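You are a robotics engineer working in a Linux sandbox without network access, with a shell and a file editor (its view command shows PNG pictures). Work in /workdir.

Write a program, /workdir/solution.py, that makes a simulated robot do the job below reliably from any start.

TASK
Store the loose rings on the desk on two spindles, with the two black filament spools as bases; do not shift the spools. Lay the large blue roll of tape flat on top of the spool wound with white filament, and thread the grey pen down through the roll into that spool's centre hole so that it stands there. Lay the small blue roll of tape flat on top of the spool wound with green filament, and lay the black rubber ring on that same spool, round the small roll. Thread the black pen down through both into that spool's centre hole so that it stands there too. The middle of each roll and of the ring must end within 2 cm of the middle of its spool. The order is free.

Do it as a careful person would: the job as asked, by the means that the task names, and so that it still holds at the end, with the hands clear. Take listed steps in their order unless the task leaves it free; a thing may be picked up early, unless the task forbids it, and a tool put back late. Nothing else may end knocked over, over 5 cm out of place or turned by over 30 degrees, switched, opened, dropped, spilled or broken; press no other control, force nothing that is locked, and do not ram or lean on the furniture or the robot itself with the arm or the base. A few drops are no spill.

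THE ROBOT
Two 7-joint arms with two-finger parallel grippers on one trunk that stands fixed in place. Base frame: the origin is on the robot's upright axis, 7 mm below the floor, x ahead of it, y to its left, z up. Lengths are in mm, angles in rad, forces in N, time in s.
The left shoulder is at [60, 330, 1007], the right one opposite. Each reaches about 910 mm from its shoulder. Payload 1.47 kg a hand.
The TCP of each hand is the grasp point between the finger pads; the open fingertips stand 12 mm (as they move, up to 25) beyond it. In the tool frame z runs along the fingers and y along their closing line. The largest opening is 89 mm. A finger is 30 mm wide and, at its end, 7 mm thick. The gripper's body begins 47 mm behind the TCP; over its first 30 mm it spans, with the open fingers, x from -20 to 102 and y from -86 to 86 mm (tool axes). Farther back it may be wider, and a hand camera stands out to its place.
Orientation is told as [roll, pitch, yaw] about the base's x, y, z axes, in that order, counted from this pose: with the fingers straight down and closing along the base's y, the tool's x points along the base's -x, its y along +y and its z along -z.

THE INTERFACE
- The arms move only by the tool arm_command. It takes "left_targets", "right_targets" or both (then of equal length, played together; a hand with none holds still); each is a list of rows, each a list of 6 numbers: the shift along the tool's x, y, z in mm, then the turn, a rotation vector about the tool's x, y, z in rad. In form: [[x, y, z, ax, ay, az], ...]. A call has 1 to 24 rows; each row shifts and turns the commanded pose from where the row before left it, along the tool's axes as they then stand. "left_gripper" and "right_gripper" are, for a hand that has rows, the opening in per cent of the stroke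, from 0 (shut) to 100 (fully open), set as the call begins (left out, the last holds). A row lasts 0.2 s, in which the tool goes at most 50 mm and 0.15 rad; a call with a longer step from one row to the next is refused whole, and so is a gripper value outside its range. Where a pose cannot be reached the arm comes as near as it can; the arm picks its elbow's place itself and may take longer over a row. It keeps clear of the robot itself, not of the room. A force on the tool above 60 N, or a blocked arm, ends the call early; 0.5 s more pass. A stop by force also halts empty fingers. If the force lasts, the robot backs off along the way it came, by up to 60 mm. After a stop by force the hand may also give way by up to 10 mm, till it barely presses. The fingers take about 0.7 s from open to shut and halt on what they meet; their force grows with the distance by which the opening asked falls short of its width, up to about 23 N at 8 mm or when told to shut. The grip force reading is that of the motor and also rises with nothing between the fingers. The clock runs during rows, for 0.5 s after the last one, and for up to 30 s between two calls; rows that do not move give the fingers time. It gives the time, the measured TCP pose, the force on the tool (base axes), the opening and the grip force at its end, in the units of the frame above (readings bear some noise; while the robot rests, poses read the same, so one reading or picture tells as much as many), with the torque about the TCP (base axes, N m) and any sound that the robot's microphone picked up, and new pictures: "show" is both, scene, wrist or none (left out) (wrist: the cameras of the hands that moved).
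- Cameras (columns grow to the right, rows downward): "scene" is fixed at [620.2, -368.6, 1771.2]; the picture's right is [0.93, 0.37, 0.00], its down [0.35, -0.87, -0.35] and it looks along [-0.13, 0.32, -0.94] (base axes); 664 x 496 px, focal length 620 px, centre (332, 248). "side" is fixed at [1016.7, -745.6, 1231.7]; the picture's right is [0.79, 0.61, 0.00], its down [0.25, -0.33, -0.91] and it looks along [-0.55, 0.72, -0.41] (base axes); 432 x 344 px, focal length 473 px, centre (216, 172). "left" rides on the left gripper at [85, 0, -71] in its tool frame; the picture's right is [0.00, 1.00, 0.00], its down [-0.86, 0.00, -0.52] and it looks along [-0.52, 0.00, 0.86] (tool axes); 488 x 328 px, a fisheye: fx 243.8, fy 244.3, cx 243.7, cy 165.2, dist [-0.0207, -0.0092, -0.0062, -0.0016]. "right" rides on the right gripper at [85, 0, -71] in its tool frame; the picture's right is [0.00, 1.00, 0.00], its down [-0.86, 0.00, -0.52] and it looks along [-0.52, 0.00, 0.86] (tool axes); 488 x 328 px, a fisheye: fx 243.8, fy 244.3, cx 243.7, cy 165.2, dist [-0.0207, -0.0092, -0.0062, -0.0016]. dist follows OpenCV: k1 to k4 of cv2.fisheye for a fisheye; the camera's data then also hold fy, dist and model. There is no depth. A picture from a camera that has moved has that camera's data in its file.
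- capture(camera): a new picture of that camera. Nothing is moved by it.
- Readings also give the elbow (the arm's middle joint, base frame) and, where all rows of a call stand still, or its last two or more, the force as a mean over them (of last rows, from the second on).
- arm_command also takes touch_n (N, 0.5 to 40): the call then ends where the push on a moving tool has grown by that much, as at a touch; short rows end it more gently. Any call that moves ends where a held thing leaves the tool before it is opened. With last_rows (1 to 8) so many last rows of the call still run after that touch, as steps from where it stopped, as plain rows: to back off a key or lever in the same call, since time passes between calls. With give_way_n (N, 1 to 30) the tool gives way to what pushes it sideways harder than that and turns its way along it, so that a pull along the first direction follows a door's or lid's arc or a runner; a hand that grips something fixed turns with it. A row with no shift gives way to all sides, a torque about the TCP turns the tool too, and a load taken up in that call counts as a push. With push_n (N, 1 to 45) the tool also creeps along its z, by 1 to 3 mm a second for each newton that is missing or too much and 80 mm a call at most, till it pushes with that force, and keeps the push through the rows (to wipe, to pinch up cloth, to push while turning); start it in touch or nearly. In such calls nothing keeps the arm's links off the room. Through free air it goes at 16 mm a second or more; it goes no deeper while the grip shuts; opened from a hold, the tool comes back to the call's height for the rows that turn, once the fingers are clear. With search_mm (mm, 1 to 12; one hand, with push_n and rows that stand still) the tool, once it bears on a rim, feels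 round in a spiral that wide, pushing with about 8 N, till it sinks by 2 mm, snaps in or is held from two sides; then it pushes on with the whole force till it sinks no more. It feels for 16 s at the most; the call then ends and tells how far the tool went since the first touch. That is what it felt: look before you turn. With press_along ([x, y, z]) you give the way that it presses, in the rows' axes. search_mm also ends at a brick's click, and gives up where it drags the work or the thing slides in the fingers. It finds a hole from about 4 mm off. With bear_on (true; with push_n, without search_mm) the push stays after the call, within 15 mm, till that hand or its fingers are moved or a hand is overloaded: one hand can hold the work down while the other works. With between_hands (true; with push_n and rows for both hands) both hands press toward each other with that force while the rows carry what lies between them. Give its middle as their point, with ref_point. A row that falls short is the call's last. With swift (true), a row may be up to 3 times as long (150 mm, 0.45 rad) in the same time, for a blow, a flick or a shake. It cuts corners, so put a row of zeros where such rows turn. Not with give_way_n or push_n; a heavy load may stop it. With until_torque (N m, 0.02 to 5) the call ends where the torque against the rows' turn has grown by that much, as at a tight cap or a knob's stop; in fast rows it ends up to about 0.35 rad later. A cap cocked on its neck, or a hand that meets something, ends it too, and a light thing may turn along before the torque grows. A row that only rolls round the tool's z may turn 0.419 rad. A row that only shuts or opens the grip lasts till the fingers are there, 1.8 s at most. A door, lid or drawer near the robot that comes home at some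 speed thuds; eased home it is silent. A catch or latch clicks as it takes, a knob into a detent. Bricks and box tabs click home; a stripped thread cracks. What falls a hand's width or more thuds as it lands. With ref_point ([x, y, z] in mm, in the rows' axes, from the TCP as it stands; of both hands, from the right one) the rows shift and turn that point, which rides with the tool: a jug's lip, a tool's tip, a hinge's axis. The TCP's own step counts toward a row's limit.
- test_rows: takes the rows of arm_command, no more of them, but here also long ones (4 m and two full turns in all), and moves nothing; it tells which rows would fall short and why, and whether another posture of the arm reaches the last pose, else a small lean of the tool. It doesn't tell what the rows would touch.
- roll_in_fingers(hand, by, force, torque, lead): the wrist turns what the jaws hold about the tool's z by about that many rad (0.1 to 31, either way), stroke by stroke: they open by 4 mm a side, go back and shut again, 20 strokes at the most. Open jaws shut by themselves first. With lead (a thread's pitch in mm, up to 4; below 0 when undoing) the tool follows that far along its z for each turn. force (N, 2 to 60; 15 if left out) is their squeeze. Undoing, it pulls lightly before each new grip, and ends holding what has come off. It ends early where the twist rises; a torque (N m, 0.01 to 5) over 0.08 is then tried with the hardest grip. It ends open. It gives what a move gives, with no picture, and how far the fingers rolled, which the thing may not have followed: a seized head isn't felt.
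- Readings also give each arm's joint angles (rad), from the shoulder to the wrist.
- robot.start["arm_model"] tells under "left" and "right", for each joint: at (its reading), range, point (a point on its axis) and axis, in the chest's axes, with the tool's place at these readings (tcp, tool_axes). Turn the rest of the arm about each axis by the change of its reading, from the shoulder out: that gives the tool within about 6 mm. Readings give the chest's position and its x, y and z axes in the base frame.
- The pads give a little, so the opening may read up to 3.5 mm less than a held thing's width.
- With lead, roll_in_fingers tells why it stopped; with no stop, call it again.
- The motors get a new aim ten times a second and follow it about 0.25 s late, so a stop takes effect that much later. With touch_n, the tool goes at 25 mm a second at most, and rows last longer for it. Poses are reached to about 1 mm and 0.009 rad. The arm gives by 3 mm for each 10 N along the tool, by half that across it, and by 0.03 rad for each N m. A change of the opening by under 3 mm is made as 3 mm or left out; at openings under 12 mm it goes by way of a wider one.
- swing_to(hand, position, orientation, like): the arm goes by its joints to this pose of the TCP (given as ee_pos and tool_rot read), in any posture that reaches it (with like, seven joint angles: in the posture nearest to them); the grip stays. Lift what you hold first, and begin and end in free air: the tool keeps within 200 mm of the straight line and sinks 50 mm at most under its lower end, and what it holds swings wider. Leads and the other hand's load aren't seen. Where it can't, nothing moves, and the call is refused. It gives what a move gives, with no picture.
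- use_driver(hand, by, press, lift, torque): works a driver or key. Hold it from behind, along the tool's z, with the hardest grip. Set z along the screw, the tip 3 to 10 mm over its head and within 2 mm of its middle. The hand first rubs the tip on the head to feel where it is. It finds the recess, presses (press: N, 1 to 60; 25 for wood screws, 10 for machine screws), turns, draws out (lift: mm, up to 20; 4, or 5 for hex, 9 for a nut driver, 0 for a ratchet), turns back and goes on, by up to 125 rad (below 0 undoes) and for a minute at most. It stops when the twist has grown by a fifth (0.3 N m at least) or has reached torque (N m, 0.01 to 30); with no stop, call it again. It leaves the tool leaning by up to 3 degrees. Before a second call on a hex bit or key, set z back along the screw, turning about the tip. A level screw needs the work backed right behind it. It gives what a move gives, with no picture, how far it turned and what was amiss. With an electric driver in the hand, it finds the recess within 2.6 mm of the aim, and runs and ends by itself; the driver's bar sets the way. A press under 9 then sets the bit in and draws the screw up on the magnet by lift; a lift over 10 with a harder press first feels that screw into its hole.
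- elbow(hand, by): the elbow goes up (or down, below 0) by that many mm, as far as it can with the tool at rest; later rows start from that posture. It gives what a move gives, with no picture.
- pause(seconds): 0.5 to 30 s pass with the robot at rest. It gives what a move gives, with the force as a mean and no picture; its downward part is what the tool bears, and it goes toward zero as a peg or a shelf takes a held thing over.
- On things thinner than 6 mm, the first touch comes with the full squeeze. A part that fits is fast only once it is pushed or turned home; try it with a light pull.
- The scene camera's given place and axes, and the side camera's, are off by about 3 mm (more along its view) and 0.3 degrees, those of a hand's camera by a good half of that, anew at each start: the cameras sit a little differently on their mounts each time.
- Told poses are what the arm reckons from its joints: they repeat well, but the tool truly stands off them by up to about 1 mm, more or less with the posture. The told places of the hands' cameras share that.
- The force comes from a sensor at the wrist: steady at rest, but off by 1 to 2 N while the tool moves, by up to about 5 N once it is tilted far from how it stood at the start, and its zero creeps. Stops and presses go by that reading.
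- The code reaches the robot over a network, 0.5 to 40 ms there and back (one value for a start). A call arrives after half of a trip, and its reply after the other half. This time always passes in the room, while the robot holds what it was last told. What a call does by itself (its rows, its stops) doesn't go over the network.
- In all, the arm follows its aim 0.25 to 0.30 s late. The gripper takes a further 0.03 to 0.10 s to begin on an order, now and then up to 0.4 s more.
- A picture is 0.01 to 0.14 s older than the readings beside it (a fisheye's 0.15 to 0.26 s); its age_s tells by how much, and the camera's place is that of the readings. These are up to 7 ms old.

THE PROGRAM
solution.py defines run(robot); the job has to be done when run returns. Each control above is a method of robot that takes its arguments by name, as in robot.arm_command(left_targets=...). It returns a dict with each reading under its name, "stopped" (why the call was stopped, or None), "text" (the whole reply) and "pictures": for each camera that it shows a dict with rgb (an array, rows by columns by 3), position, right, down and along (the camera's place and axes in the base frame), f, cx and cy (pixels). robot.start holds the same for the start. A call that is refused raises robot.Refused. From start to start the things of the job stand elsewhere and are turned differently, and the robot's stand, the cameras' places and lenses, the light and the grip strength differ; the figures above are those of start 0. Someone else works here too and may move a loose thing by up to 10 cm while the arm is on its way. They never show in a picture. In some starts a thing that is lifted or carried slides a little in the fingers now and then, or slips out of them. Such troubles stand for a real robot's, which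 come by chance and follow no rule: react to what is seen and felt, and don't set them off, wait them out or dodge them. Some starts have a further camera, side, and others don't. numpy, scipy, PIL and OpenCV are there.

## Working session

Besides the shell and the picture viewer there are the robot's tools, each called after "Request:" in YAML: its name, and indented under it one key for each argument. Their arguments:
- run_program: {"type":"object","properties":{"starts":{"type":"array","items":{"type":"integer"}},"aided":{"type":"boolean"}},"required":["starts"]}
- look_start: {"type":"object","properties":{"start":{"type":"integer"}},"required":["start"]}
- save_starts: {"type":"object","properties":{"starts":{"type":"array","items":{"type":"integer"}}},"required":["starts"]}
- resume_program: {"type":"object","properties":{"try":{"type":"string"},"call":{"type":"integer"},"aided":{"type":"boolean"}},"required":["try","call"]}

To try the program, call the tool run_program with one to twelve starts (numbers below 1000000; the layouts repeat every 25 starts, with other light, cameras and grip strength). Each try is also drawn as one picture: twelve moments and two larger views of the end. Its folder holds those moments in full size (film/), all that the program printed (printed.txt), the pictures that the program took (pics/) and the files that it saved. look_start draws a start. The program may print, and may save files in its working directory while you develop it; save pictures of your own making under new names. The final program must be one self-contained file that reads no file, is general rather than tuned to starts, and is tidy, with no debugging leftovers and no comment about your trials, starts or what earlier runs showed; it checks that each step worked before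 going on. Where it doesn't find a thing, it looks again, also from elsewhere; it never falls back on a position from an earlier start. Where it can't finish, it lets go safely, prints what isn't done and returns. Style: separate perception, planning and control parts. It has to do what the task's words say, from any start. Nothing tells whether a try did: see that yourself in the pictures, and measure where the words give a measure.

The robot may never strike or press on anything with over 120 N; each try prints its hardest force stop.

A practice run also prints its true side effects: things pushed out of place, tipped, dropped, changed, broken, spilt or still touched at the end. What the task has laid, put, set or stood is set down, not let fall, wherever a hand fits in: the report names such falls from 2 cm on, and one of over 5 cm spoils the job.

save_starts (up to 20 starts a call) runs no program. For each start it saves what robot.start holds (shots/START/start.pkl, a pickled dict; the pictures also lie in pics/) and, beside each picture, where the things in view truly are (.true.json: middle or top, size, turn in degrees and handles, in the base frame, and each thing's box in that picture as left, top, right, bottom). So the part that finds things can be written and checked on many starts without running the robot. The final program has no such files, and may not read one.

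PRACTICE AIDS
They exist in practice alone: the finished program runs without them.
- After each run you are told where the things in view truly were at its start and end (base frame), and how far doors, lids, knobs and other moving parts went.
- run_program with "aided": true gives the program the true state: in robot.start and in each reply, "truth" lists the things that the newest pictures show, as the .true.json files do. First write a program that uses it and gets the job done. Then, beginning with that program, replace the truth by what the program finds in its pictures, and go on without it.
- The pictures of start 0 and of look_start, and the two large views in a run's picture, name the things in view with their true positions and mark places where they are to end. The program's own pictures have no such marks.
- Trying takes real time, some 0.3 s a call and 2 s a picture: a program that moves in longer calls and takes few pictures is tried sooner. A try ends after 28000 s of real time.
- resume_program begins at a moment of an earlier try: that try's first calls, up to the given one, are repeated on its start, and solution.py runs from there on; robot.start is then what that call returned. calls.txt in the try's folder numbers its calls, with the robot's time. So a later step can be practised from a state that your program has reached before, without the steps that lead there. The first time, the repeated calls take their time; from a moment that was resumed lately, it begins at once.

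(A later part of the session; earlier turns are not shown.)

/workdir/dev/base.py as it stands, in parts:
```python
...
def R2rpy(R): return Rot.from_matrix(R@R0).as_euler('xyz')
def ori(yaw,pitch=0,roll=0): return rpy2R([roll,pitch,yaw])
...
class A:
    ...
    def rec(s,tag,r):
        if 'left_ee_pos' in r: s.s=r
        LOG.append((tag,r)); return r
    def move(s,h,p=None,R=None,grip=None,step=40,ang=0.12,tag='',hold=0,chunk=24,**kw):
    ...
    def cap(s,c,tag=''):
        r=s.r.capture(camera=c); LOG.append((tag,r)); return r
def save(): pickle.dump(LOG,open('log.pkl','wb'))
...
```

View /tmp/ma.png

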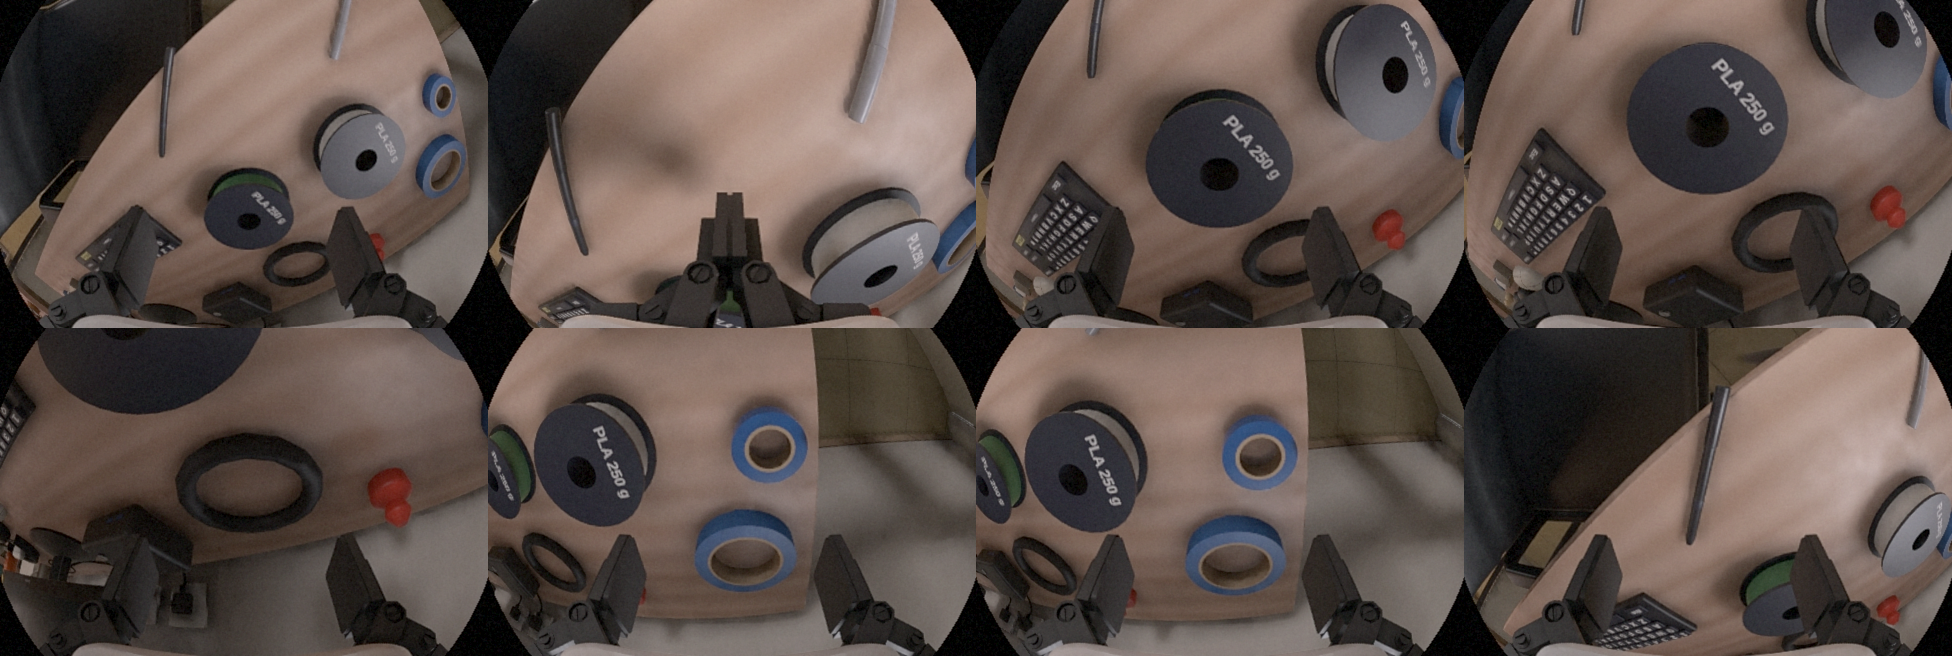

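View /tmp/mb.png

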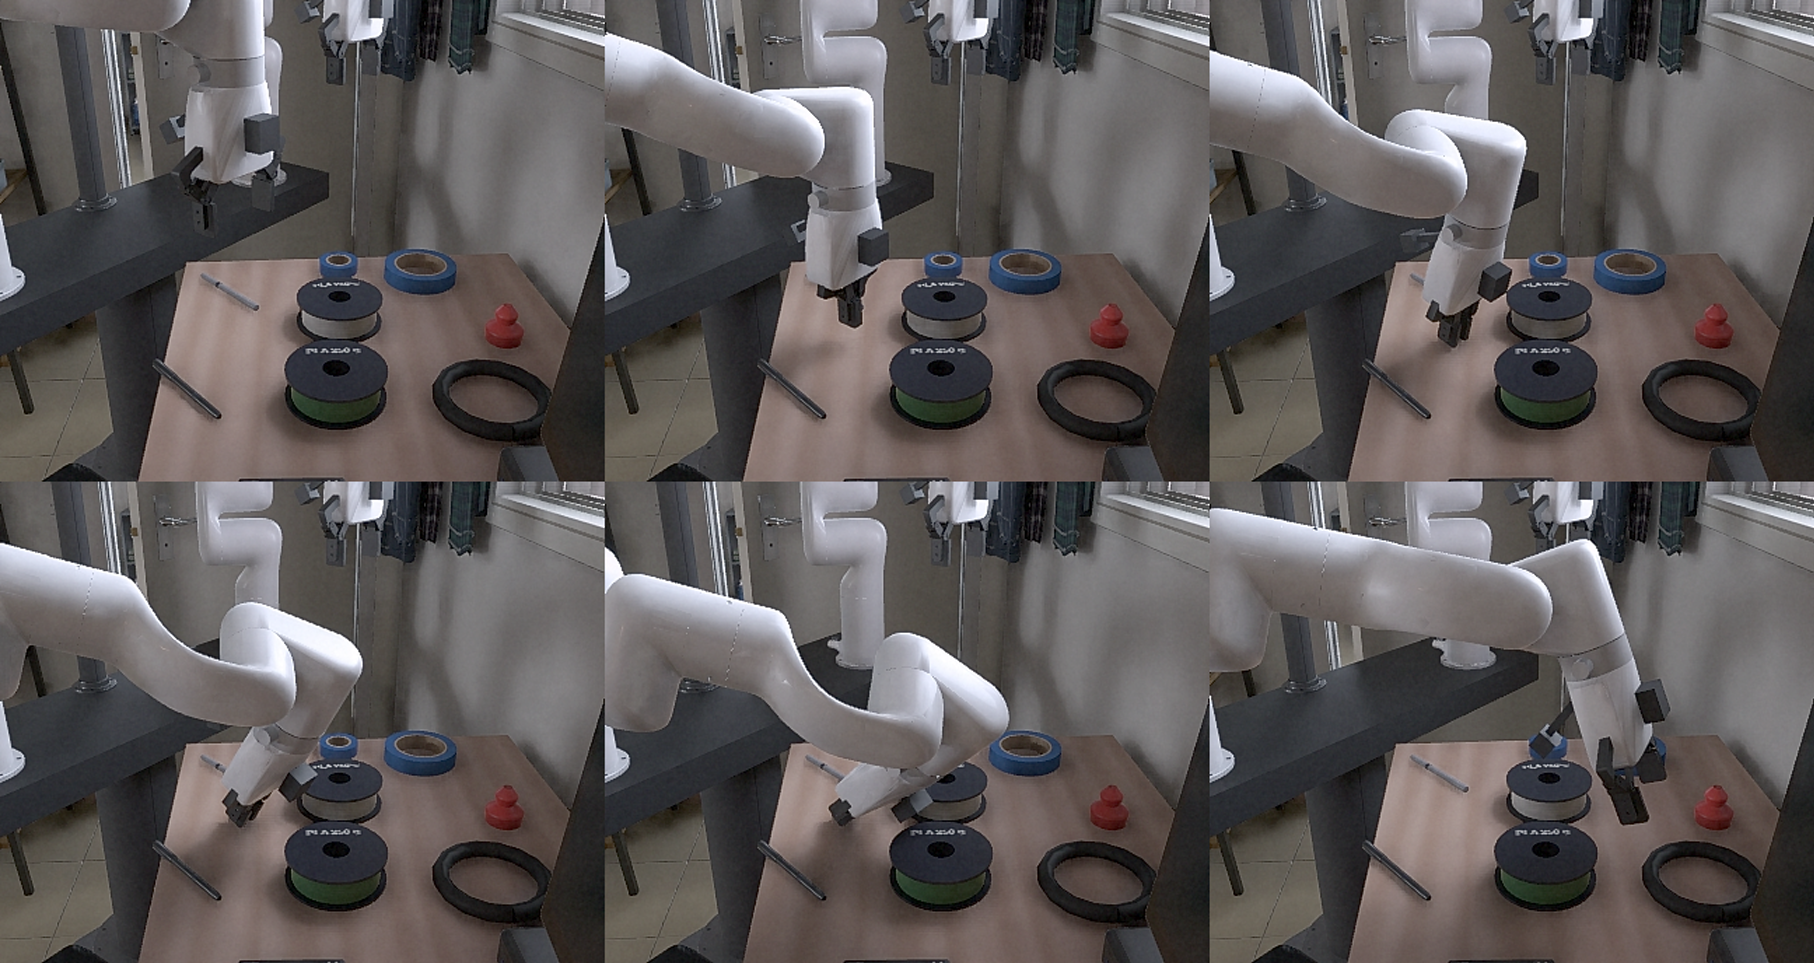

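```bash
cd /workdir; cat > dev/kin0.py <<'E'
import numpy as np
from scipy.spatial.transform import Rotation as Rot
def rod(a,t):
    K=np.array([[0,-a[2],a[1]],[a[2],0,-a[0]],[-a[1],a[0],0]]); return np.eye(3)+np.sin(t)*K+(1-np.cos(t))*K@K
class K:
    def __init__(s,S,h):
        m=S['arm_model'][h]; c=np.array(S['chest position'])
        s.at=np.array(m['at']); s.P=np.array(m['point'])+c; s.A=np.array(m['axis']); s.A/=np.linalg.norm(s.A,axis=1)[:,None]
        s.tcp=np.array(m['tcp'])+c; s.R=np.array(m['tool_axes']).T; s.rng=np.array(m['range'])
    def fk(s,q):
        R=np.eye(3); t=np.zeros(3); P=[];A=[]
        for i in range(7):
            P.append(R@s.P[i]+t); A.append(R@s.A[i])
            R=R@rod(s.A[i],q[i]-s.at[i]); t=P[-1]-R@s.P[i]
        return R@s.tcp+t,R@s.R,np.array(P),np.array(A)
    def J(s,q):
        p,R,P,A=s.fk(q); return p,R,np.vstack([np.cross(A,p-P).T/1000,A.T])
    def track(s,q,p1,R1,n=30):
        q=np.array(q,float); p0,Ra=s.fk(q)[:2]; rv=Rot.from_matrix(Ra.T@R1).as_rotvec()
        for i in list(range(1,n+1))+[n,n]:
            p,R,J=s.J(q)
            e=np.r_[(p0+(p1-p0)*i/n-p)/1000,Rot.from_matrix(Ra@Rot.from_rotvec(rv*i/n).as_matrix()@R.T).as_rotvec()]
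            q+=np.linalg.pinv(J)@e
        return q
E
python3 - <<'E'
import sys; sys.path.insert(0,'dev')
from kin0 import *
import pickle
np.set_printoptions(precision=3,suppress=True,linewidth=200)
S=pickle.load(open('shots/0/start.pkl','rb'))
L=pickle.load(open('runs/002_start0/log.pkl','rb'))
k=K(S,'right'); q=np.array(S['right_joint angles'])
for t,r in L:
    if 't' not in r: continue
    q1=np.array(r['right_joint angles']); p,R,P,A=k.fk(q1)
    if np.linalg.norm(q1-q)>.1: print(t,(p-r['right_ee_pos']).round(1),round(np.linalg.norm(q1-q),2),q1-k.track(q,p,R), r['text'].split('\n')[10:])
    q=q1
for s in range(15):
    S=pickle.load(open(f'shots/{s}/start.pkl','rb'))
    print(s,S['left_joint angles'],S['right_joint angles'])
E
```

```text
hover [ 0.   0.3 -0.1] 0.25 [-0.     0.001 -0.     0.     0.    -0.    -0.   ] ['right_tool_rot: [0.0, 0.003, -0.002]', 'right_ft_force: [-0.1, -0.3, -0.1]', 'right_torque: [0.02, -0.03, 0.01]', 'right_width: 88.8', 'right_finger_force: 0.0', 'right_joint angles: [1.705, -1.002, -1.227, 2.028, -0.915, 1.592, -2.443]', 'right_elbow: [141.2, -559.0, 1180.1]', "right joints allow a turn about the tool's z of: [6.109, -0.698]", 'chest position: [0.2, -0.2, 1006.9]', 'chest axes: [[1.0, 0.0, -0.0002], [0.0, 1.0, 0.0002], [0.0002, -0.0002, 1.0]]']
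hover [ 0.6 -0.6  0.4] 0.28 [-0.005  0.014 -0.005  0.001  0.011 -0.011 -0.007] ['right_tool_rot: [-0.002, 0.004, -0.002]', 'right_ft_force: [0.1, 0.2, 0.3]', 'right_torque: [-0.05, -0.01, -0.01]', 'right_width: 88.8', 'right_finger_force: 0.0', 'right_joint angles: [1.895, -0.941, -1.333, 2.014, -0.908, 1.492, -2.321]', 'right_elbow: [182.1, -530.9, 1189.1]', "right joints allow a turn about the tool's z of: [5.934, -0.873]", 'chest position: [0.2, -0.1, 1006.9]', 'chest axes: [[1.0, 0.0, -0.0001], [0.0, 1.0, 0.0001], [0.0001, -0.0001, 1.0]]']
hover [-0.3 -0.2 -0.2] 0.15 [ 0.003 -0.013  0.005 -0.001 -0.01   0.01   0.006] ['right_tool_rot: [0.0, 0.004, -0.002]', 'right_ft_force: [0.2, 0.2, -0.4]', 'right_torque: [-0.04, 0.02, 0.01]', 'right_width: 88.8', 'right_finger_force: 0.1', 'right_joint angles: [2.012, -0.937, -1.391, 1.99, -0.922, 1.464, -2.258]', 'right_elbow: [205.0, -516.0, 1187.8]', "right joints allow a turn about the tool's z of: [5.934, -0.873]", 'chest position: [0.1, 0.0, 1006.9]', 'chest axes: [[1.0, 0.0, -0.0001], [0.0, 1.0, 0.0], [0.0001, 0.0, 1.0]]']
closed [0.4 0.4 0.1] 0.59 [ 0.  0. -0.  0.  0. -0. -0.] ['right_tool_rot: [0.0, -0.004, -0.002]', 'right_ft_force: [-0.2, 0.1, 0.1]', 'right_torque: [-0.02, -0.03, 0.0]', 'right_width: 0.0', 'right_finger_force: 18.3', 'right_joint angles: [2.135, -1.038, -1.698, 2.185, -1.183, 1.176, -2.073]', 'right_elbow: [241.0, -517.9, 1150.0]', "right joints allow a turn about the tool's z of: [5.76, -1.047]", 'chest position: [0.1, 0.0, 1006.9]', 'chest axes: [[1.0, 0.0, 0.0], [0.0, 1.0, 0.0], [0.0, 0.0, 1.0]]']
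 [-0.1 -0.1 -0.3] 0.13 [ 0.     0.003 -0.001  0.     0.002 -0.002 -0.001] ['right_tool_rot: [-0.002, 0.002, -0.002]', 'right_ft_force: [0.0, 0.2, -0.1]', 'right_torque: [-0.03, -0.01, -0.01]', 'right_width: 13.1', 'right_finger_force: 0.0', 'right_joint angles: [2.15, -1.037, -1.728, 2.185, -1.192, 1.159, -2.072]', 'right_elbow: [244.0, -515.9, 1148.8]', "right joints allow a turn about the tool's z of: [5.76, -1.047]", 'chest position: [0.1, 0.0, 1006.9]', 'chest axes: [[1.0, 0.0, 0.0], [0.0, 1.0, 0.0], [0.0, 0.0, 1.0]]']
pre [-0.  -0.3 -0.4] 0.44 [ 0.001  0.002 -0.001  0.     0.002 -0.002 -0.001] ['right_ee_pos: [499.2, -199.5, 781.8]', 'right_tool_rot: [0.0, 0.262, 0.007]', 'right_ft_force: [0.0, 0.0, 0.0]', 'right_mean force: [-0.01, -0.02, -0.14]', 'right_torque: [-0.01, 0.0, 0.0]', 'right_width: 13.1', 'right_finger_force: 0.0', 'right_joint angles: [2.297, -1.117, -1.794, 1.951, -0.986, 1.368, -2.222]', 'right_elbow: [276.9, -496.9, 1125.2]', "right joints allow a turn about the tool's z of: [5.76, -0.873]", 'chest position: [0.1, 0.0, 1006.9]', 'chest axes: [[1.0, 0.0, 0.0], [0.0, 1.0, 0.0], [0.0, 0.0, 1.0]]']
 [ 0.4 -0.1 -0.2] 0.44 [ 0.     0.002 -0.001  0.     0.002 -0.002 -0.001] ['right_tool_rot: [-0.002, 0.0, -0.003]', 'right_ft_force: [0.2, 0.2, -0.1]', 'right_torque: [-0.04, 0.03, -0.01]', 'right_width: 13.1', 'right_finger_force: 0.0', 'right_joint angles: [2.15, -1.031, -1.731, 2.185, -1.189, 1.152, -2.072]', 'right_elbow: [243.0, -516.0, 1150.0]', "right joints allow a turn about the tool's z of: [5.76, -1.047]", 'chest position: [0.1, 0.0, 1006.9]', 'chest axes: [[1.0, 0.0, 0.0], [0.0, 1.0, 0.0], [0.0, 0.0, 1.0]]']
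pre [-0.3 -0.1 -0.6] 0.9 [ 0.001  0.002 -0.002  0.     0.002 -0.002 -0.001] ['right_ee_pos: [500.0, -200.0, 782.1]', 'right_tool_rot: [0.0, 0.518, -0.004]', 'right_ft_force: [-0.1, 0.0, 0.0]', 'right_mean force: [-0.23, -0.02, 0.07]', 'right_torque: [0.01, 0.0, 0.0]', 'right_width: 13.1', 'right_finger_force: 0.1', 'right_joint angles: [2.459, -1.192, -1.868, 1.674, -0.813, 1.604, -2.318]', 'right_elbow: [307.0, -466.0, 1100.9]', "right joints allow a turn about the tool's z of: [5.76, -0.873]", 'chest position: [0.1, 0.0, 1006.9]', 'chest axes: [[1.0, 0.0, 0.0], [0.0, 1.0, 0.0], [0.0, 0.0, 1.0]]']
 [-0.  -0.2 -0.4] 0.89 [ 0.  0. -0.  0.  0. -0. -0.] ['right_tool_rot: [-0.002, 0.003, -0.002]', 'right_ft_force: [-0.2, 0.0, -0.1]', 'right_torque: [-0.01, -0.03, -0.01]', 'right_width: 13.1', 'right_finger_force: 0.0', 'right_joint angles: [2.152, -1.026, -1.735, 2.183, -1.182, 1.15, -2.077]', 'right_elbow: [242.9, -515.0, 1150.9]', "right joints allow a turn about the tool's z of: [5.76, -1.047]", 'chest position: [-0.0, 0.0, 1006.9]', 'chest axes: [[1.0, -0.0001, 0.0], [0.0001, 1.0, 0.0], [0.0, 0.0, 1.0]]']
pre [ 0.2 -0.4 -0.2] 1.41 [-0.001 -0.001  0.002 -0.    -0.002  0.001  0.001] ['right_ee_pos: [499.5, -200.2, 782.1]', 'right_tool_rot: [0.002, 0.789, 0.003]', 'right_ft_force: [-0.1, 0.0, 0.0]', 'right_mean force: [-0.15, -0.09, 0.05]', 'right_torque: [0.0, 0.0, 0.01]', 'right_width: 13.1', 'right_finger_force: 0.1', 'right_joint angles: [2.651, -1.299, -1.953, 1.33, -0.681, 1.881, -2.405]', 'right_elbow: [336.9, -422.0, 1067.0]', "right joints allow a turn about the tool's z of: [5.76, -0.873]", 'chest position: [0.1, 0.0, 1006.9]', 'chest axes: [[1.0, 0.0, 0.0], [0.0, 1.0, 0.0], [0.0, 0.0, 1.0]]']
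 [ 0.2 -0.2  0.1] 1.35 [ 0.    -0.004  0.001 -0.    -0.003  0.003  0.002] ['right_tool_rot: [-0.007, 0.001, 0.0]', 'right_ft_force: [-0.3, -0.5, 0.1]', 'right_torque: [0.05, -0.04, 0.0]', 'right_width: 88.8', 'right_finger_force: 0.0', 'right_joint angles: [2.066, -0.948, -1.513, 2.131, -1.005, 1.304, -2.147]', 'right_elbow: [218.0, -512.9, 1180.0]', "right joints allow a turn about the tool's z of: [5.76, -1.047]", 'chest position: [-0.0, 0.0, 1006.9]', 'chest axes: [[1.0, -0.0001, 0.0], [0.0001, 1.0, 0.0], [0.0, 0.0, 1.0]]']
spool [0.1 0.2 0.1] 0.37 [ 0.001  0.008 -0.005  0.001  0.007 -0.006 -0.003] ['right_tool_rot: [-0.005, 0.007, 0.002]', 'right_ft_force: [-0.1, 0.2, 0.0]', 'right_torque: [-0.03, -0.02, 0.0]', 'right_width: 88.8', 'right_finger_force: 0.0', 'right_joint angles: [2.243, -0.979, -1.655, 1.869, -1.014, 1.346, -2.265]', 'right_elbow: [254.0, -490.1, 1167.0]', "right joints allow a turn about the tool's z of: [5.76, -0.873]", 'chest position: [0.1, 0.0, 1006.9]', 'chest axes: [[1.0, 0.0, 0.0], [0.0, 1.0, 0.0], [0.0, 0.0, 1.0]]']
spool [ 0.1 -0.4 -0.5] 0.41 [ 0.     0.001 -0.001  0.     0.001 -0.001 -0.   ] ['right_tool_rot: [-0.005, 0.007, 0.002]', 'right_ft_force: [-0.3, 0.3, -0.4]', 'right_torque: [-0.04, -0.05, 0.0]', 'right_width: 88.8', 'right_finger_force: 0.1', 'right_joint angles: [2.433, -1.045, -1.77, 1.564, -1.035, 1.412, -2.389]', 'right_elbow: [290.1, -458.9, 1145.0]', "right joints allow a turn about the tool's z of: [5.76, -0.698]", 'chest position: [0.1, 0.0, 1006.9]', 'chest axes: [[1.0, 0.0, 0.0], [0.0, 1.0, 0.0], [0.0, 0.0, 1.0]]']
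spool [ 0.3 -0.3  0.1] 0.29 [-0.    -0.     0.001 -0.    -0.001  0.     0.   ] ['right_tool_rot: [-0.005, 0.005, 0.002]', 'right_ft_force: [-0.1, 0.2, -0.1]', 'right_torque: [-0.03, -0.02, -0.01]', 'right_width: 88.8', 'right_finger_force: 0.0', 'right_joint angles: [2.569, -1.096, -1.827, 1.344, -1.049, 1.461, -2.466]', 'right_elbow: [312.0, -431.9, 1129.0]', "right joints allow a turn about the tool's z of: [5.76, -0.524]", 'chest position: [0.1, 0.0, 1006.9]', 'chest axes: [[1.0, 0.0, 0.0], [0.0, 1.0, 0.0], [0.0, 0.0, 1.0]]']
ring [ 0.6 -0.8  0.4] 0.29 [-0.    -0.002  0.002 -0.    -0.002  0.002  0.001] ['right_tool_rot: [0.007, -0.197, 0.128]', 'right_ft_force: [0.1, -0.1, 0.0]', 'right_torque: [0.01, 0.01, 0.0]', 'right_width: 88.8', 'right_finger_force: 0.1', 'right_joint angles: [2.564, -1.122, -1.829, 1.438, -1.201, 1.237, -2.48]', 'right_elbow: [313.9, -435.1, 1122.0]', "right joints allow a turn about the tool's z of: [5.934, -0.524]", 'chest position: [0.2, 0.0, 1006.9]', 'chest axes: [[1.0, 0.0, -0.0001], [0.0, 1.0, 0.0], [0.0001, 0.0, 1.0]]']
ring [ 0.3 -0.6 -0.7] 0.28 [-0. -0.  0. -0. -0.  0.  0.] ['right_tool_rot: [-0.006, -0.394, 0.262]', 'right_ft_force: [-0.1, -0.1, 0.0]', 'right_torque: [0.0, -0.02, 0.0]', 'right_width: 88.8', 'right_finger_force: 0.0', 'right_joint angles: [2.588, -1.166, -1.861, 1.475, -1.372, 1.021, -2.499]', 'right_elbow: [320.9, -432.0, 1109.3]', "right joints allow a turn about the tool's z of: [5.934, -0.524]", 'chest position: [0.1, -0.1, 1006.9]', 'chest axes: [[1.0, 0.0, 0.0], [0.0, 1.0, 0.0001], [0.0, -0.0001, 1.0]]']
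small [-0.3 -0.2 -0.8] 0.18 [-0. -0.  0. -0. -0.  0.  0.] ['right_tool_rot: [-0.012, -0.313, 0.337]', 'right_ft_force: [-0.4, 0.2, -0.2]', 'right_torque: [-0.04, -0.05, -0.01]', 'right_width: 88.8', 'right_finger_force: 0.0', 'right_joint angles: [2.59, -1.11, -1.813, 1.606, -1.314, 1.096, -2.461]', 'right_elbow: [315.1, -427.0, 1126.1]', "right joints allow a turn about the tool's z of: [5.76, -0.524]", 'chest position: [0.1, 0.0, 1006.9]', 'chest axes: [[1.0, 0.0, 0.0], [0.0, 1.0, 0.0], [0.0, 0.0, 1.0]]']
small [ 0.2 -0.1 -0.3] 0.16 [ 0.  0. -0.  0.  0. -0. -0.] ['right_tool_rot: [-0.019, -0.222, 0.414]', 'right_ft_force: [-0.1, 0.0, -0.1]', 'right_torque: [-0.01, -0.02, -0.01]', 'right_width: 88.8', 'right_finger_force: 0.1', 'right_joint angles: [2.632, -1.068, -1.768, 1.686, -1.243, 1.183, -2.435]', 'right_elbow: [313.9, -413.1, 1138.8]', "right joints allow a turn about the tool's z of: [5.76, -0.524]", 'chest position: [0.1, -0.1, 1006.9]', 'chest axes: [[1.0, 0.0, 0.0], [0.0, 1.0, 0.0001], [0.0, -0.0001, 1.0]]']
small [ 0.4 -0.1  0.6] 0.15 [ 0.  0. -0.  0.  0. -0. -0.] ['right_tool_rot: [-0.016, -0.129, 0.484]', 'right_ft_force: [0.3, 0.0, 0.0]', 'right_torque: [-0.03, 0.04, 0.0]', 'right_width: 88.8', 'right_finger_force: 0.0', 'right_joint angles: [2.71, -1.047, -1.733, 1.714, -1.164, 1.272, -2.414]', 'right_elbow: [316.2, -391.1, 1146.2]', "right joints allow a turn about the tool's z of: [5.76, -0.698]", 'chest position: [0.1, -0.1, 1006.9]', 'chest axes: [[1.0, 0.0, -0.0001], [0.0, 1.0, 0.0001], [0.0001, -0.0001, 1.0]]']
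small [0.6 0.2 0.5] 0.17 [ 0.  0. -0.  0.  0. -0. -0.] ['right_tool_rot: [-0.012, -0.04, 0.553]', 'right_ft_force: [0.1, 0.2, 0.0]', 'right_torque: [-0.03, 0.0, -0.01]', 'right_width: 88.8', 'right_finger_force: 0.1', 'right_joint angles: [2.822, -1.035, -1.71, 1.71, -1.087, 1.358, -2.386]', 'right_elbow: [318.9, -361.0, 1150.0]', "right joints allow a turn about the tool's z of: [3.665, -0.698]", 'chest position: [0.1, 0.0, 1006.9]', 'chest axes: [[1.0, 0.0, 0.0], [0.0, 1.0, 0.0], [0.0, 0.0, 1.0]]']
pen [0.1 0.3 0.2] 0.32 [ 0.     0.002 -0.001  0.     0.002 -0.002 -0.001] ['right_tool_rot: [-0.002, -0.026, 0.441]', 'right_ft_force: [0.0, 0.1, -0.1]', 'right_torque: [-0.03, 0.0, 0.0]', 'right_width: 88.8', 'right_finger_force: 0.0', 'right_joint angles: [2.545, -1.005, -1.642, 1.92, -1.072, 1.311, -2.34]', 'right_elbow: [295.9, -427.0, 1161.1]', "right joints allow a turn about the tool's z of: [5.76, -0.698]", 'chest position: [0.1, 0.0, 1006.9]', 'chest axes: [[1.0, -0.0001, -0.0001], [0.0001, 1.0, 0.0], [0.0001, 0.0, 1.0]]']
pen [-0.3  0.8  0.1] 0.28 [ 0.     0.006 -0.003  0.     0.004 -0.005 -0.002] ['right_tool_rot: [-0.003, -0.019, 0.314]', 'right_ft_force: [0.2, 0.1, -0.1]', 'right_torque: [-0.02, 0.02, 0.0]', 'right_width: 88.8', 'right_finger_force: 0.1', 'right_joint angles: [2.302, -0.988, -1.595, 2.053, -1.066, 1.283, -2.321]', 'right_elbow: [262.9, -478.0, 1167.1]', "right joints allow a turn about the tool's z of: [5.934, -0.698]", 'chest position: [0.1, 0.0, 1006.9]', 'chest axes: [[1.0, -0.0001, 0.0], [0.0001, 1.0, 0.0], [0.0, 0.0, 1.0]]']
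pen [ 0.6 -0.2 -0.1] 0.24 [-0.     0.007 -0.003  0.001  0.005 -0.006 -0.003] ['right_tool_rot: [0.003, -0.007, 0.194]', 'right_ft_force: [-0.2, 0.2, 0.1]', 'right_torque: [-0.03, -0.02, 0.01]', 'right_width: 88.8', 'right_finger_force: 0.0', 'right_joint angles: [2.079, -0.988, -1.567, 2.136, -1.065, 1.267, -2.337]', 'right_elbow: [225.0, -518.1, 1168.1]', "right joints allow a turn about the tool's z of: [5.934, -0.698]", 'chest position: [-0.0, 0.0, 1006.9]', 'chest axes: [[1.0, -0.0001, 0.0001], [0.0001, 1.0, 0.0], [-0.0001, 0.0, 1.0]]']
pen [ 0.3 -0.4 -0.3] 0.2 [ 0.    -0.009  0.003 -0.001 -0.006  0.007  0.003] ['right_tool_rot: [0.004, 0.0, 0.064]', 'right_ft_force: [-0.4, 0.6, 0.0]', 'right_torque: [-0.09, -0.03, 0.0]', 'right_width: 88.8', 'right_finger_force: 0.1', 'right_joint angles: [1.883, -1.007, -1.552, 2.176, -1.08, 1.272, -2.356]', 'right_elbow: [186.0, -549.2, 1163.9]', "right joints allow a turn about the tool's z of: [5.934, -0.698]", 'chest position: [-0.0, 0.1, 1006.9]', 'chest axes: [[1.0, 0.0, 0.0001], [0.0, 1.0, -0.0001], [-0.0001, 0.0001, 1.0]]']
0 [0.717, -0.148, -0.211, 1.951, -0.031, 1.335, -2.627] [1.555, -1.047, -1.155, 1.99, -0.922, 1.686, -2.587]
1 [-1.44, -0.614, -0.075, 2.192, -0.042, 1.564, 1.641] [0.576, 0.202, 0.169, 1.573, -0.035, 1.368, -2.393]
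2 [0.428, -0.072, 0.108, 1.927, 0.009, 1.286, -2.609] [1.168, -0.733, -0.82, 2.126, -0.513, 1.566, -2.646]
3 [1.239, -0.518, -0.712, 2.126, -0.332, 1.433, -2.499] [1.581, -0.684, -0.876, 2.033, -0.506, 1.587, -2.32]
4 [-0.82, -0.639, 0.087, 2.522, 0.054, 1.258, 2.374] [1.031, -0.456, -0.375, 2.117, -0.164, 1.454, -2.431]
5 [-1.049, -0.611, 0.316, 2.005, 0.18, 1.719, 2.379] [1.431, -0.698, -1.175, 2.091, -0.644, 1.403, -2.656]
6 [1.26, -0.45, -0.738, 2.147, -0.305, 1.349, -2.501] [0.733, -0.141, -0.222, 1.936, -0.031, 1.344, -2.62]
7 [-0.976, -0.668, 0.286, 2.508, 0.183, 1.286, 2.34] [1.518, -0.73, -1.096, 2.14, -0.644, 1.424, -2.482]
8 [-1.138, -0.599, 0.38, 1.899, 0.216, 1.801, 2.374] [-1.134, -0.483, 0.731, 2.035, 0.318, 1.484, 2.649]
9 [0.777, -0.401, -0.173, 2.053, -0.068, 1.487, -2.519] [1.573, -0.693, -0.878, 2.058, -0.513, 1.571, -2.316]
10 [1.222, -0.585, -0.679, 2.077, -0.354, 1.543, -2.501] [1.068, -0.522, -0.405, 2.096, -0.199, 1.532, -2.423]
11 [-0.834, -0.635, 0.082, 2.3, 0.049, 1.475, 2.37] [1.152, -0.356, -0.648, 2.11, -0.218, 1.325, -2.552]
12 [1.258, -0.461, -0.707, 2.021, -0.295, 1.484, -2.51] [1.15, -0.349, -0.642, 2.082, -0.209, 1.346, -2.555]
13 [0.63, -0.152, 0.072, 1.857, 0.012, 1.436, -2.442] [1.475, -1.134, -0.703, 2.112, -0.686, 1.953, -2.306]
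14 [1.274, -0.403, -0.717, 1.997, -0.262, 1.457, -2.513] [1.143, -0.422, -0.642, 2.107, -0.253, 1.386, -2.55]
```

```bash
cd /workdir; cat > dev/room0.py <<'E'
import pickle,json,numpy as np,cv2
from scipy import ndimage as ndi
def proj(p,X):
    d=X-p['position']; z=d@p['along']
    return np.stack([p['cx']+p['f']*(d@p['right'])/z,p['cy']+p['f']*(d@p['down'])/z],-1)
def truth(s):
    seen={}
    for c in ['scene','left','right','side']:
        try: T=json.load(open(f'shots/{s}/pics/000_{c}.true.json'))['things']
        except: continue
        for t in T: seen[(t['name'],tuple(t['centre']))]=t
    return list(seen.values())
if __name__=='__main__':
  out={};ims=[]
  for s in range(15):
    S=pickle.load(open(f'shots/{s}/start.pkl','rb')); p=S['pictures']['scene']; T=truth(s)
    ob=[t for t in T if t['name'] in('pen','filament spool','masking tape','insulating tape','ball stand')]
    z=[t for t in ob if t['name']=='pen'][0]['foot_top_z'][0]; C=np.array([t['centre'][:2] for t in ob]); c=C.mean(0)
    g=np.arange(-520,520,2.); X,Y=np.meshgrid(g+c[0],g+c[1]); uv=proj(p,np.dstack([X,Y,X*0+z])).astype(np.float32)
    im=np.log(cv2.remap(p['rgb'].astype(np.float32),uv,None,cv2.INTER_LINEAR,borderMode=cv2.BORDER_REPLICATE)+8)
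    ok=(uv[...,0]>2)&(uv[...,0]<661)&(uv[...,1]>2)&(uv[...,1]<493)
    f=cv2.GaussianBlur(im[...,0]*1.5-im[...,2]*.6-im[...,1]*.6,(0,0),1.2)
    gy,gx=np.gradient(f); m=np.hypot(gx,gy); sel=(m>0.008)&ok
    P=np.c_[X[sel],Y[sel]]; G=np.c_[gx[sel],gy[sel]]/(m[sel]+0.01)[:,None]
    best=(-1,)
    for a in np.radians(np.arange(-90,30,.25)):
        u=np.array([np.cos(a),np.sin(a)]); v=np.array([u[1],-u[0]]); sc=0;o=[]
        for n in (u,v,-v):
            lo=(C@n).min(); H,e=np.histogram(P@n,np.arange(lo-250,lo,2),weights=np.clip(G@n,0,1)**4); H=ndi.gaussian_filter1d(H,1)
            sc+=H.max(); o.append(e[H.argmax()]+1)
        if sc>best[0]: best=(sc,a,u,v,o)
    sc,a,u,v,o=best; O=u*o[0]+v*o[1]; out[s]=(O,u,v,z)
    D=lambda t:tuple(int(x) for x in ((np.array(t['centre'][:2])-O)@np.c_[u,v]))
    print(s,round(np.degrees(a),1),'W',round(-o[2]-o[1]),'robot',D({'centre':[0,0]}),' '.join(t['name'][:4]+str(D(t)).replace(' ','') for t in sorted(T,key=lambda t:t['name']) if 'key' not in t['name'] or 'esc' in t['name']))
    U,V=np.meshgrid(np.arange(-50,1150,2.5),np.arange(-150,650,2.5)); W=O+U[...,None]*u+V[...,None]*v
    ims.append(cv2.remap(p['rgb'],proj(p,np.dstack([W,U*0+z])).astype(np.float32),None,cv2.INTER_LINEAR))
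  pickle.dump(out,open('dev/desk.pkl','wb'))
  ims.append(ims[0]*0)
  m=np.vstack([np.hstack(ims[i:i+4]) for i in (0,4,8,12)])
  cv2.imwrite('/tmp/ma.png',(255*(m/255.)**0.65).astype(np.uint8)[:,:,::-1])
E
python3 dev/room0.py
```

```text
0 -49.0 W 552 robot (-220, 697) ball(405,165) fila(210,321) fila(379,344) insu(52,305) keyb(539,441) mask(87,178) pen(119,481) pen(358,520)
1 0.5 W 551 robot (-251, 760) ball(399,162) fila(240,353) fila(400,372) flan(-392,7) insu(58,223) mask(52,95) pen(102,455) pen(316,474)
2 -52.0 W 549 robot (-222, 686) ball(401,118) fila(219,244) fila(406,330) insu(97,207) keyb(538,435) mask(63,81) pen(107,382) pen(429,516) rubb(268,98)
3 -40.8 W 551 robot (-201, 701) ball(397,161) fila(227,300) fila(375,469) insu(61,241) mask(50,53) pen(90,465) pen(41,418)
4 -38.5 W 553 robot (-215, 680) ball(403,139) fila(260,323) fila(395,366) flan(-378,0) insu(147,231) mask(131,110) pen(140,380) pen(360,468)
5 -46.0 W 555 robot (-223, 681) ball(384,176) fila(231,306) fila(420,495) flan(-390,9) insu(48,307) keyb(533,444) mask(70,148) pen(88,450) pen(249,423)
6 -39.5 W 550 robot (-192, 712) ball(398,146) fila(236,264) fila(402,384) insu(97,282) keyb(531,424) mask(135,67) pen(56,501) pen(184,429) rubb(263,86)
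7 -49.0 W 552 robot (-177, 725) ball(404,162) fila(240,337) fila(414,418) insu(49,223) keyb(536,440) mask(143,89) pen(85,376) pen(260,545)
8 -51.0 W 552 robot (-227, 673) ball(400,138) chec(-685,-12) fila(183,240) fila(407,426) flan(-395,-2) insu(66,368) keyb(527,435) mask(148,95) pen(37,492) pen(155,453)
9 -43.2 W 552 robot (-237, 676) ball(403,158) fila(233,297) fila(387,338) insu(89,287) mask(101,140) pen(75,460) pen(182,451)
10 -39.5 W 555 robot (-215, 715) ball(403,166) fila(228,255) fila(403,337) insu(76,238) mask(154,72) pen(102,405) pen(272,448)
11 -44.2 W 558 robot (-194, 678) ball(431,118) fila(224,245) fila(391,313) flan(-390,-2) insu(37,219) keyb(537,425) mask(119,43) pen(80,384) pen(260,484)
12 -46.0 W 553 robot (-193, 770) ball(401,214) fila(218,258) fila(434,451) insu(47,234) keyb(536,440) mask(137,64) pen(69,441) pen(237,447)
13 -48.8 W 551 robot (-253, 689) ball(414,221) fila(184,391) fila(413,417) insu(51,457) mask(142,193) pen(30,248) pen(224,513)
14 -43.0 W 552 robot (-182, 683) ball(406,128) fila(68,237) fila(312,373) insu(49,392) keyb(534,435) mask(152,48) pen(112,443) pen(315,529) rubb(267,98)
```

View /tmp/ma.png

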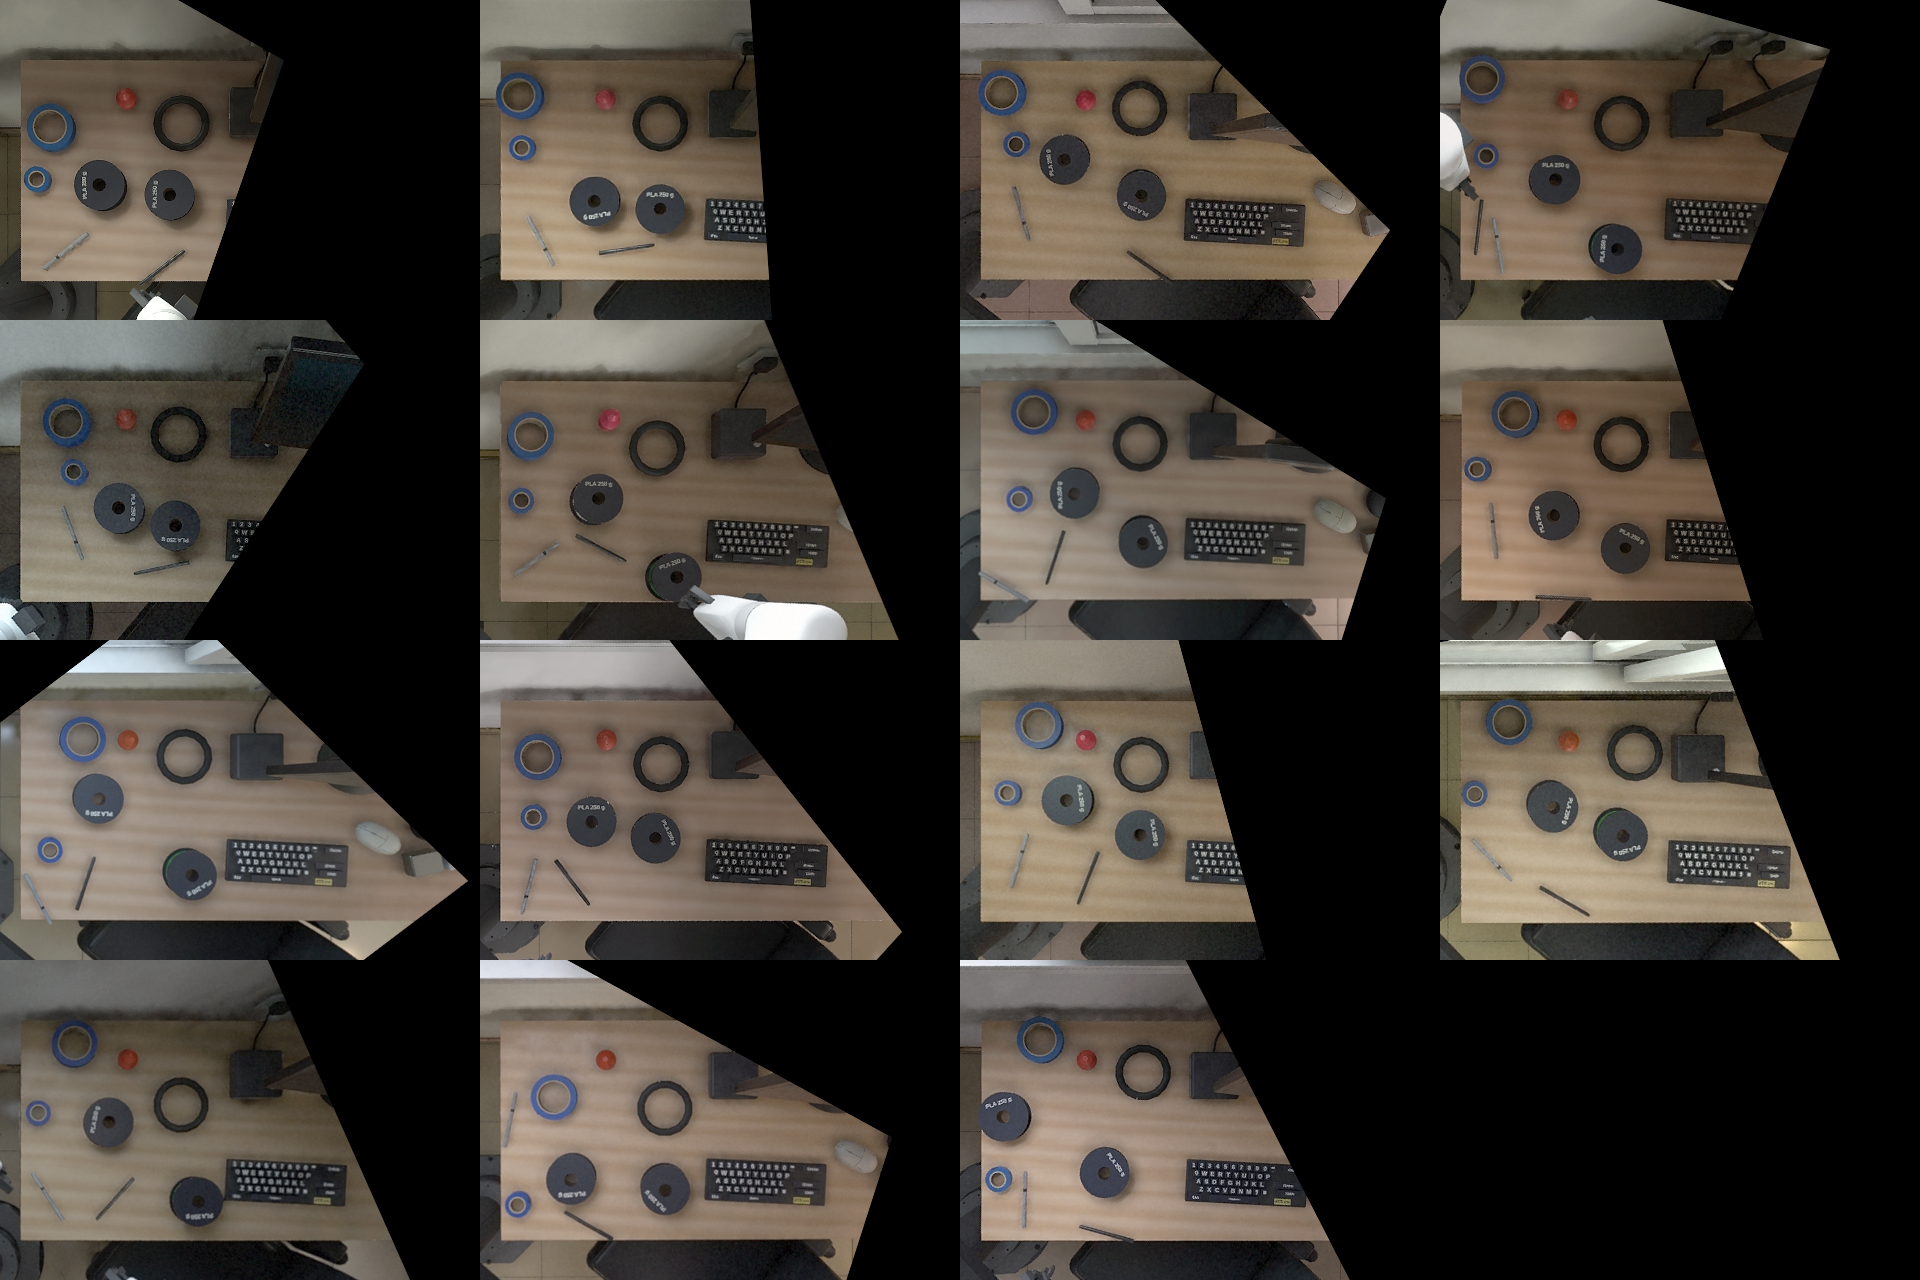

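```bash
cd /workdir; cat > dev/e2.py <<'E'
def run(robot):
    a=A(robot); np.set_printoptions(precision=3,suppress=True,linewidth=200)
    ks={h:K(robot.start,h) for h in('left','right')}
    def sw(h,q,tag):
        q=np.array(q,float); p,R=ks[h].fk(q)[:2]; t0=a.s['t']; w=time.time()
        try: r=a.rec(tag,robot.swing_to(hand=h,position=p.tolist(),orientation=R2rpy(R).tolist(),like=q.tolist()))
        except robot.Refused as e: print(tag,'REFUSED',e); return
        a.cmd[h]=(p,R)
        print('SW',tag,round(r['t']-t0,1),round(time.time()-w,1),np.array(r[h+'_joint angles'])-q,np.array(r[h+'_ee_pos'])-p,r['stopped'],[l for l in r['text'].split('\n') if not l.startswith(('left_','right_','t:','chest'))])
    try:
        sw('left',[0,-0.65,0,2.3,0,1.49,-2.6],'park')
        sw('left',[0,-0.65,0,2.3,0,1.49,0],'roll')
        sw('right',[0,-0.65,0,2.3,0,1.49,0],'park')
        a.cap('scene');a.cap('side')
        q=np.array(a.s['right_joint angles'])
        q=ks['right'].track(q,np.array([760,-430,1020.]),ori(0.654-np.pi))
        sw('right',q,'show'); a.cap('side')
        for d in (1,2,-1):
            q2=q.copy(); q2[6]+=d*np.pi/2; sw('right',q2,'show'); a.cap('side')
        a.move('right',grip=25,hold=3); a.cap('side'); a.cap('right')
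        sw('right',[0.3,-0.2,0,2.0,0,1.34,-2.9],'x')
        sw('right',[0.3,-0.2,0,2.0,0,1.34,2.9],'fullroll')
        sw('right',[0.3,-0.2,0.5,2.0,0.6,1.9,1],'tilt')
        sw('right',[0.8,0.3,-0.5,1.8,-0.6,0.5,-1],'tilt')
        sw('right',[0.8,0.3,-0.5,1.8,-0.6,0.5,-1.02],'tiny')
        sw('right',[0.3,0.0,0,1.8,0,1.34,-1.02],'sing')
        sw('right',[0.9,0.0,-0.6,1.8,0,1.34,-1.02],'sing')
        sw('right',[0,-0.65,0,2.3,0,1.49,0],'park')
        print([k for k in dir(robot) if not k.startswith('_')])
    finally: save()
E
cat dev/base.py dev/kin0.py dev/e2.py > solution.py
```

```text
(no output)
```

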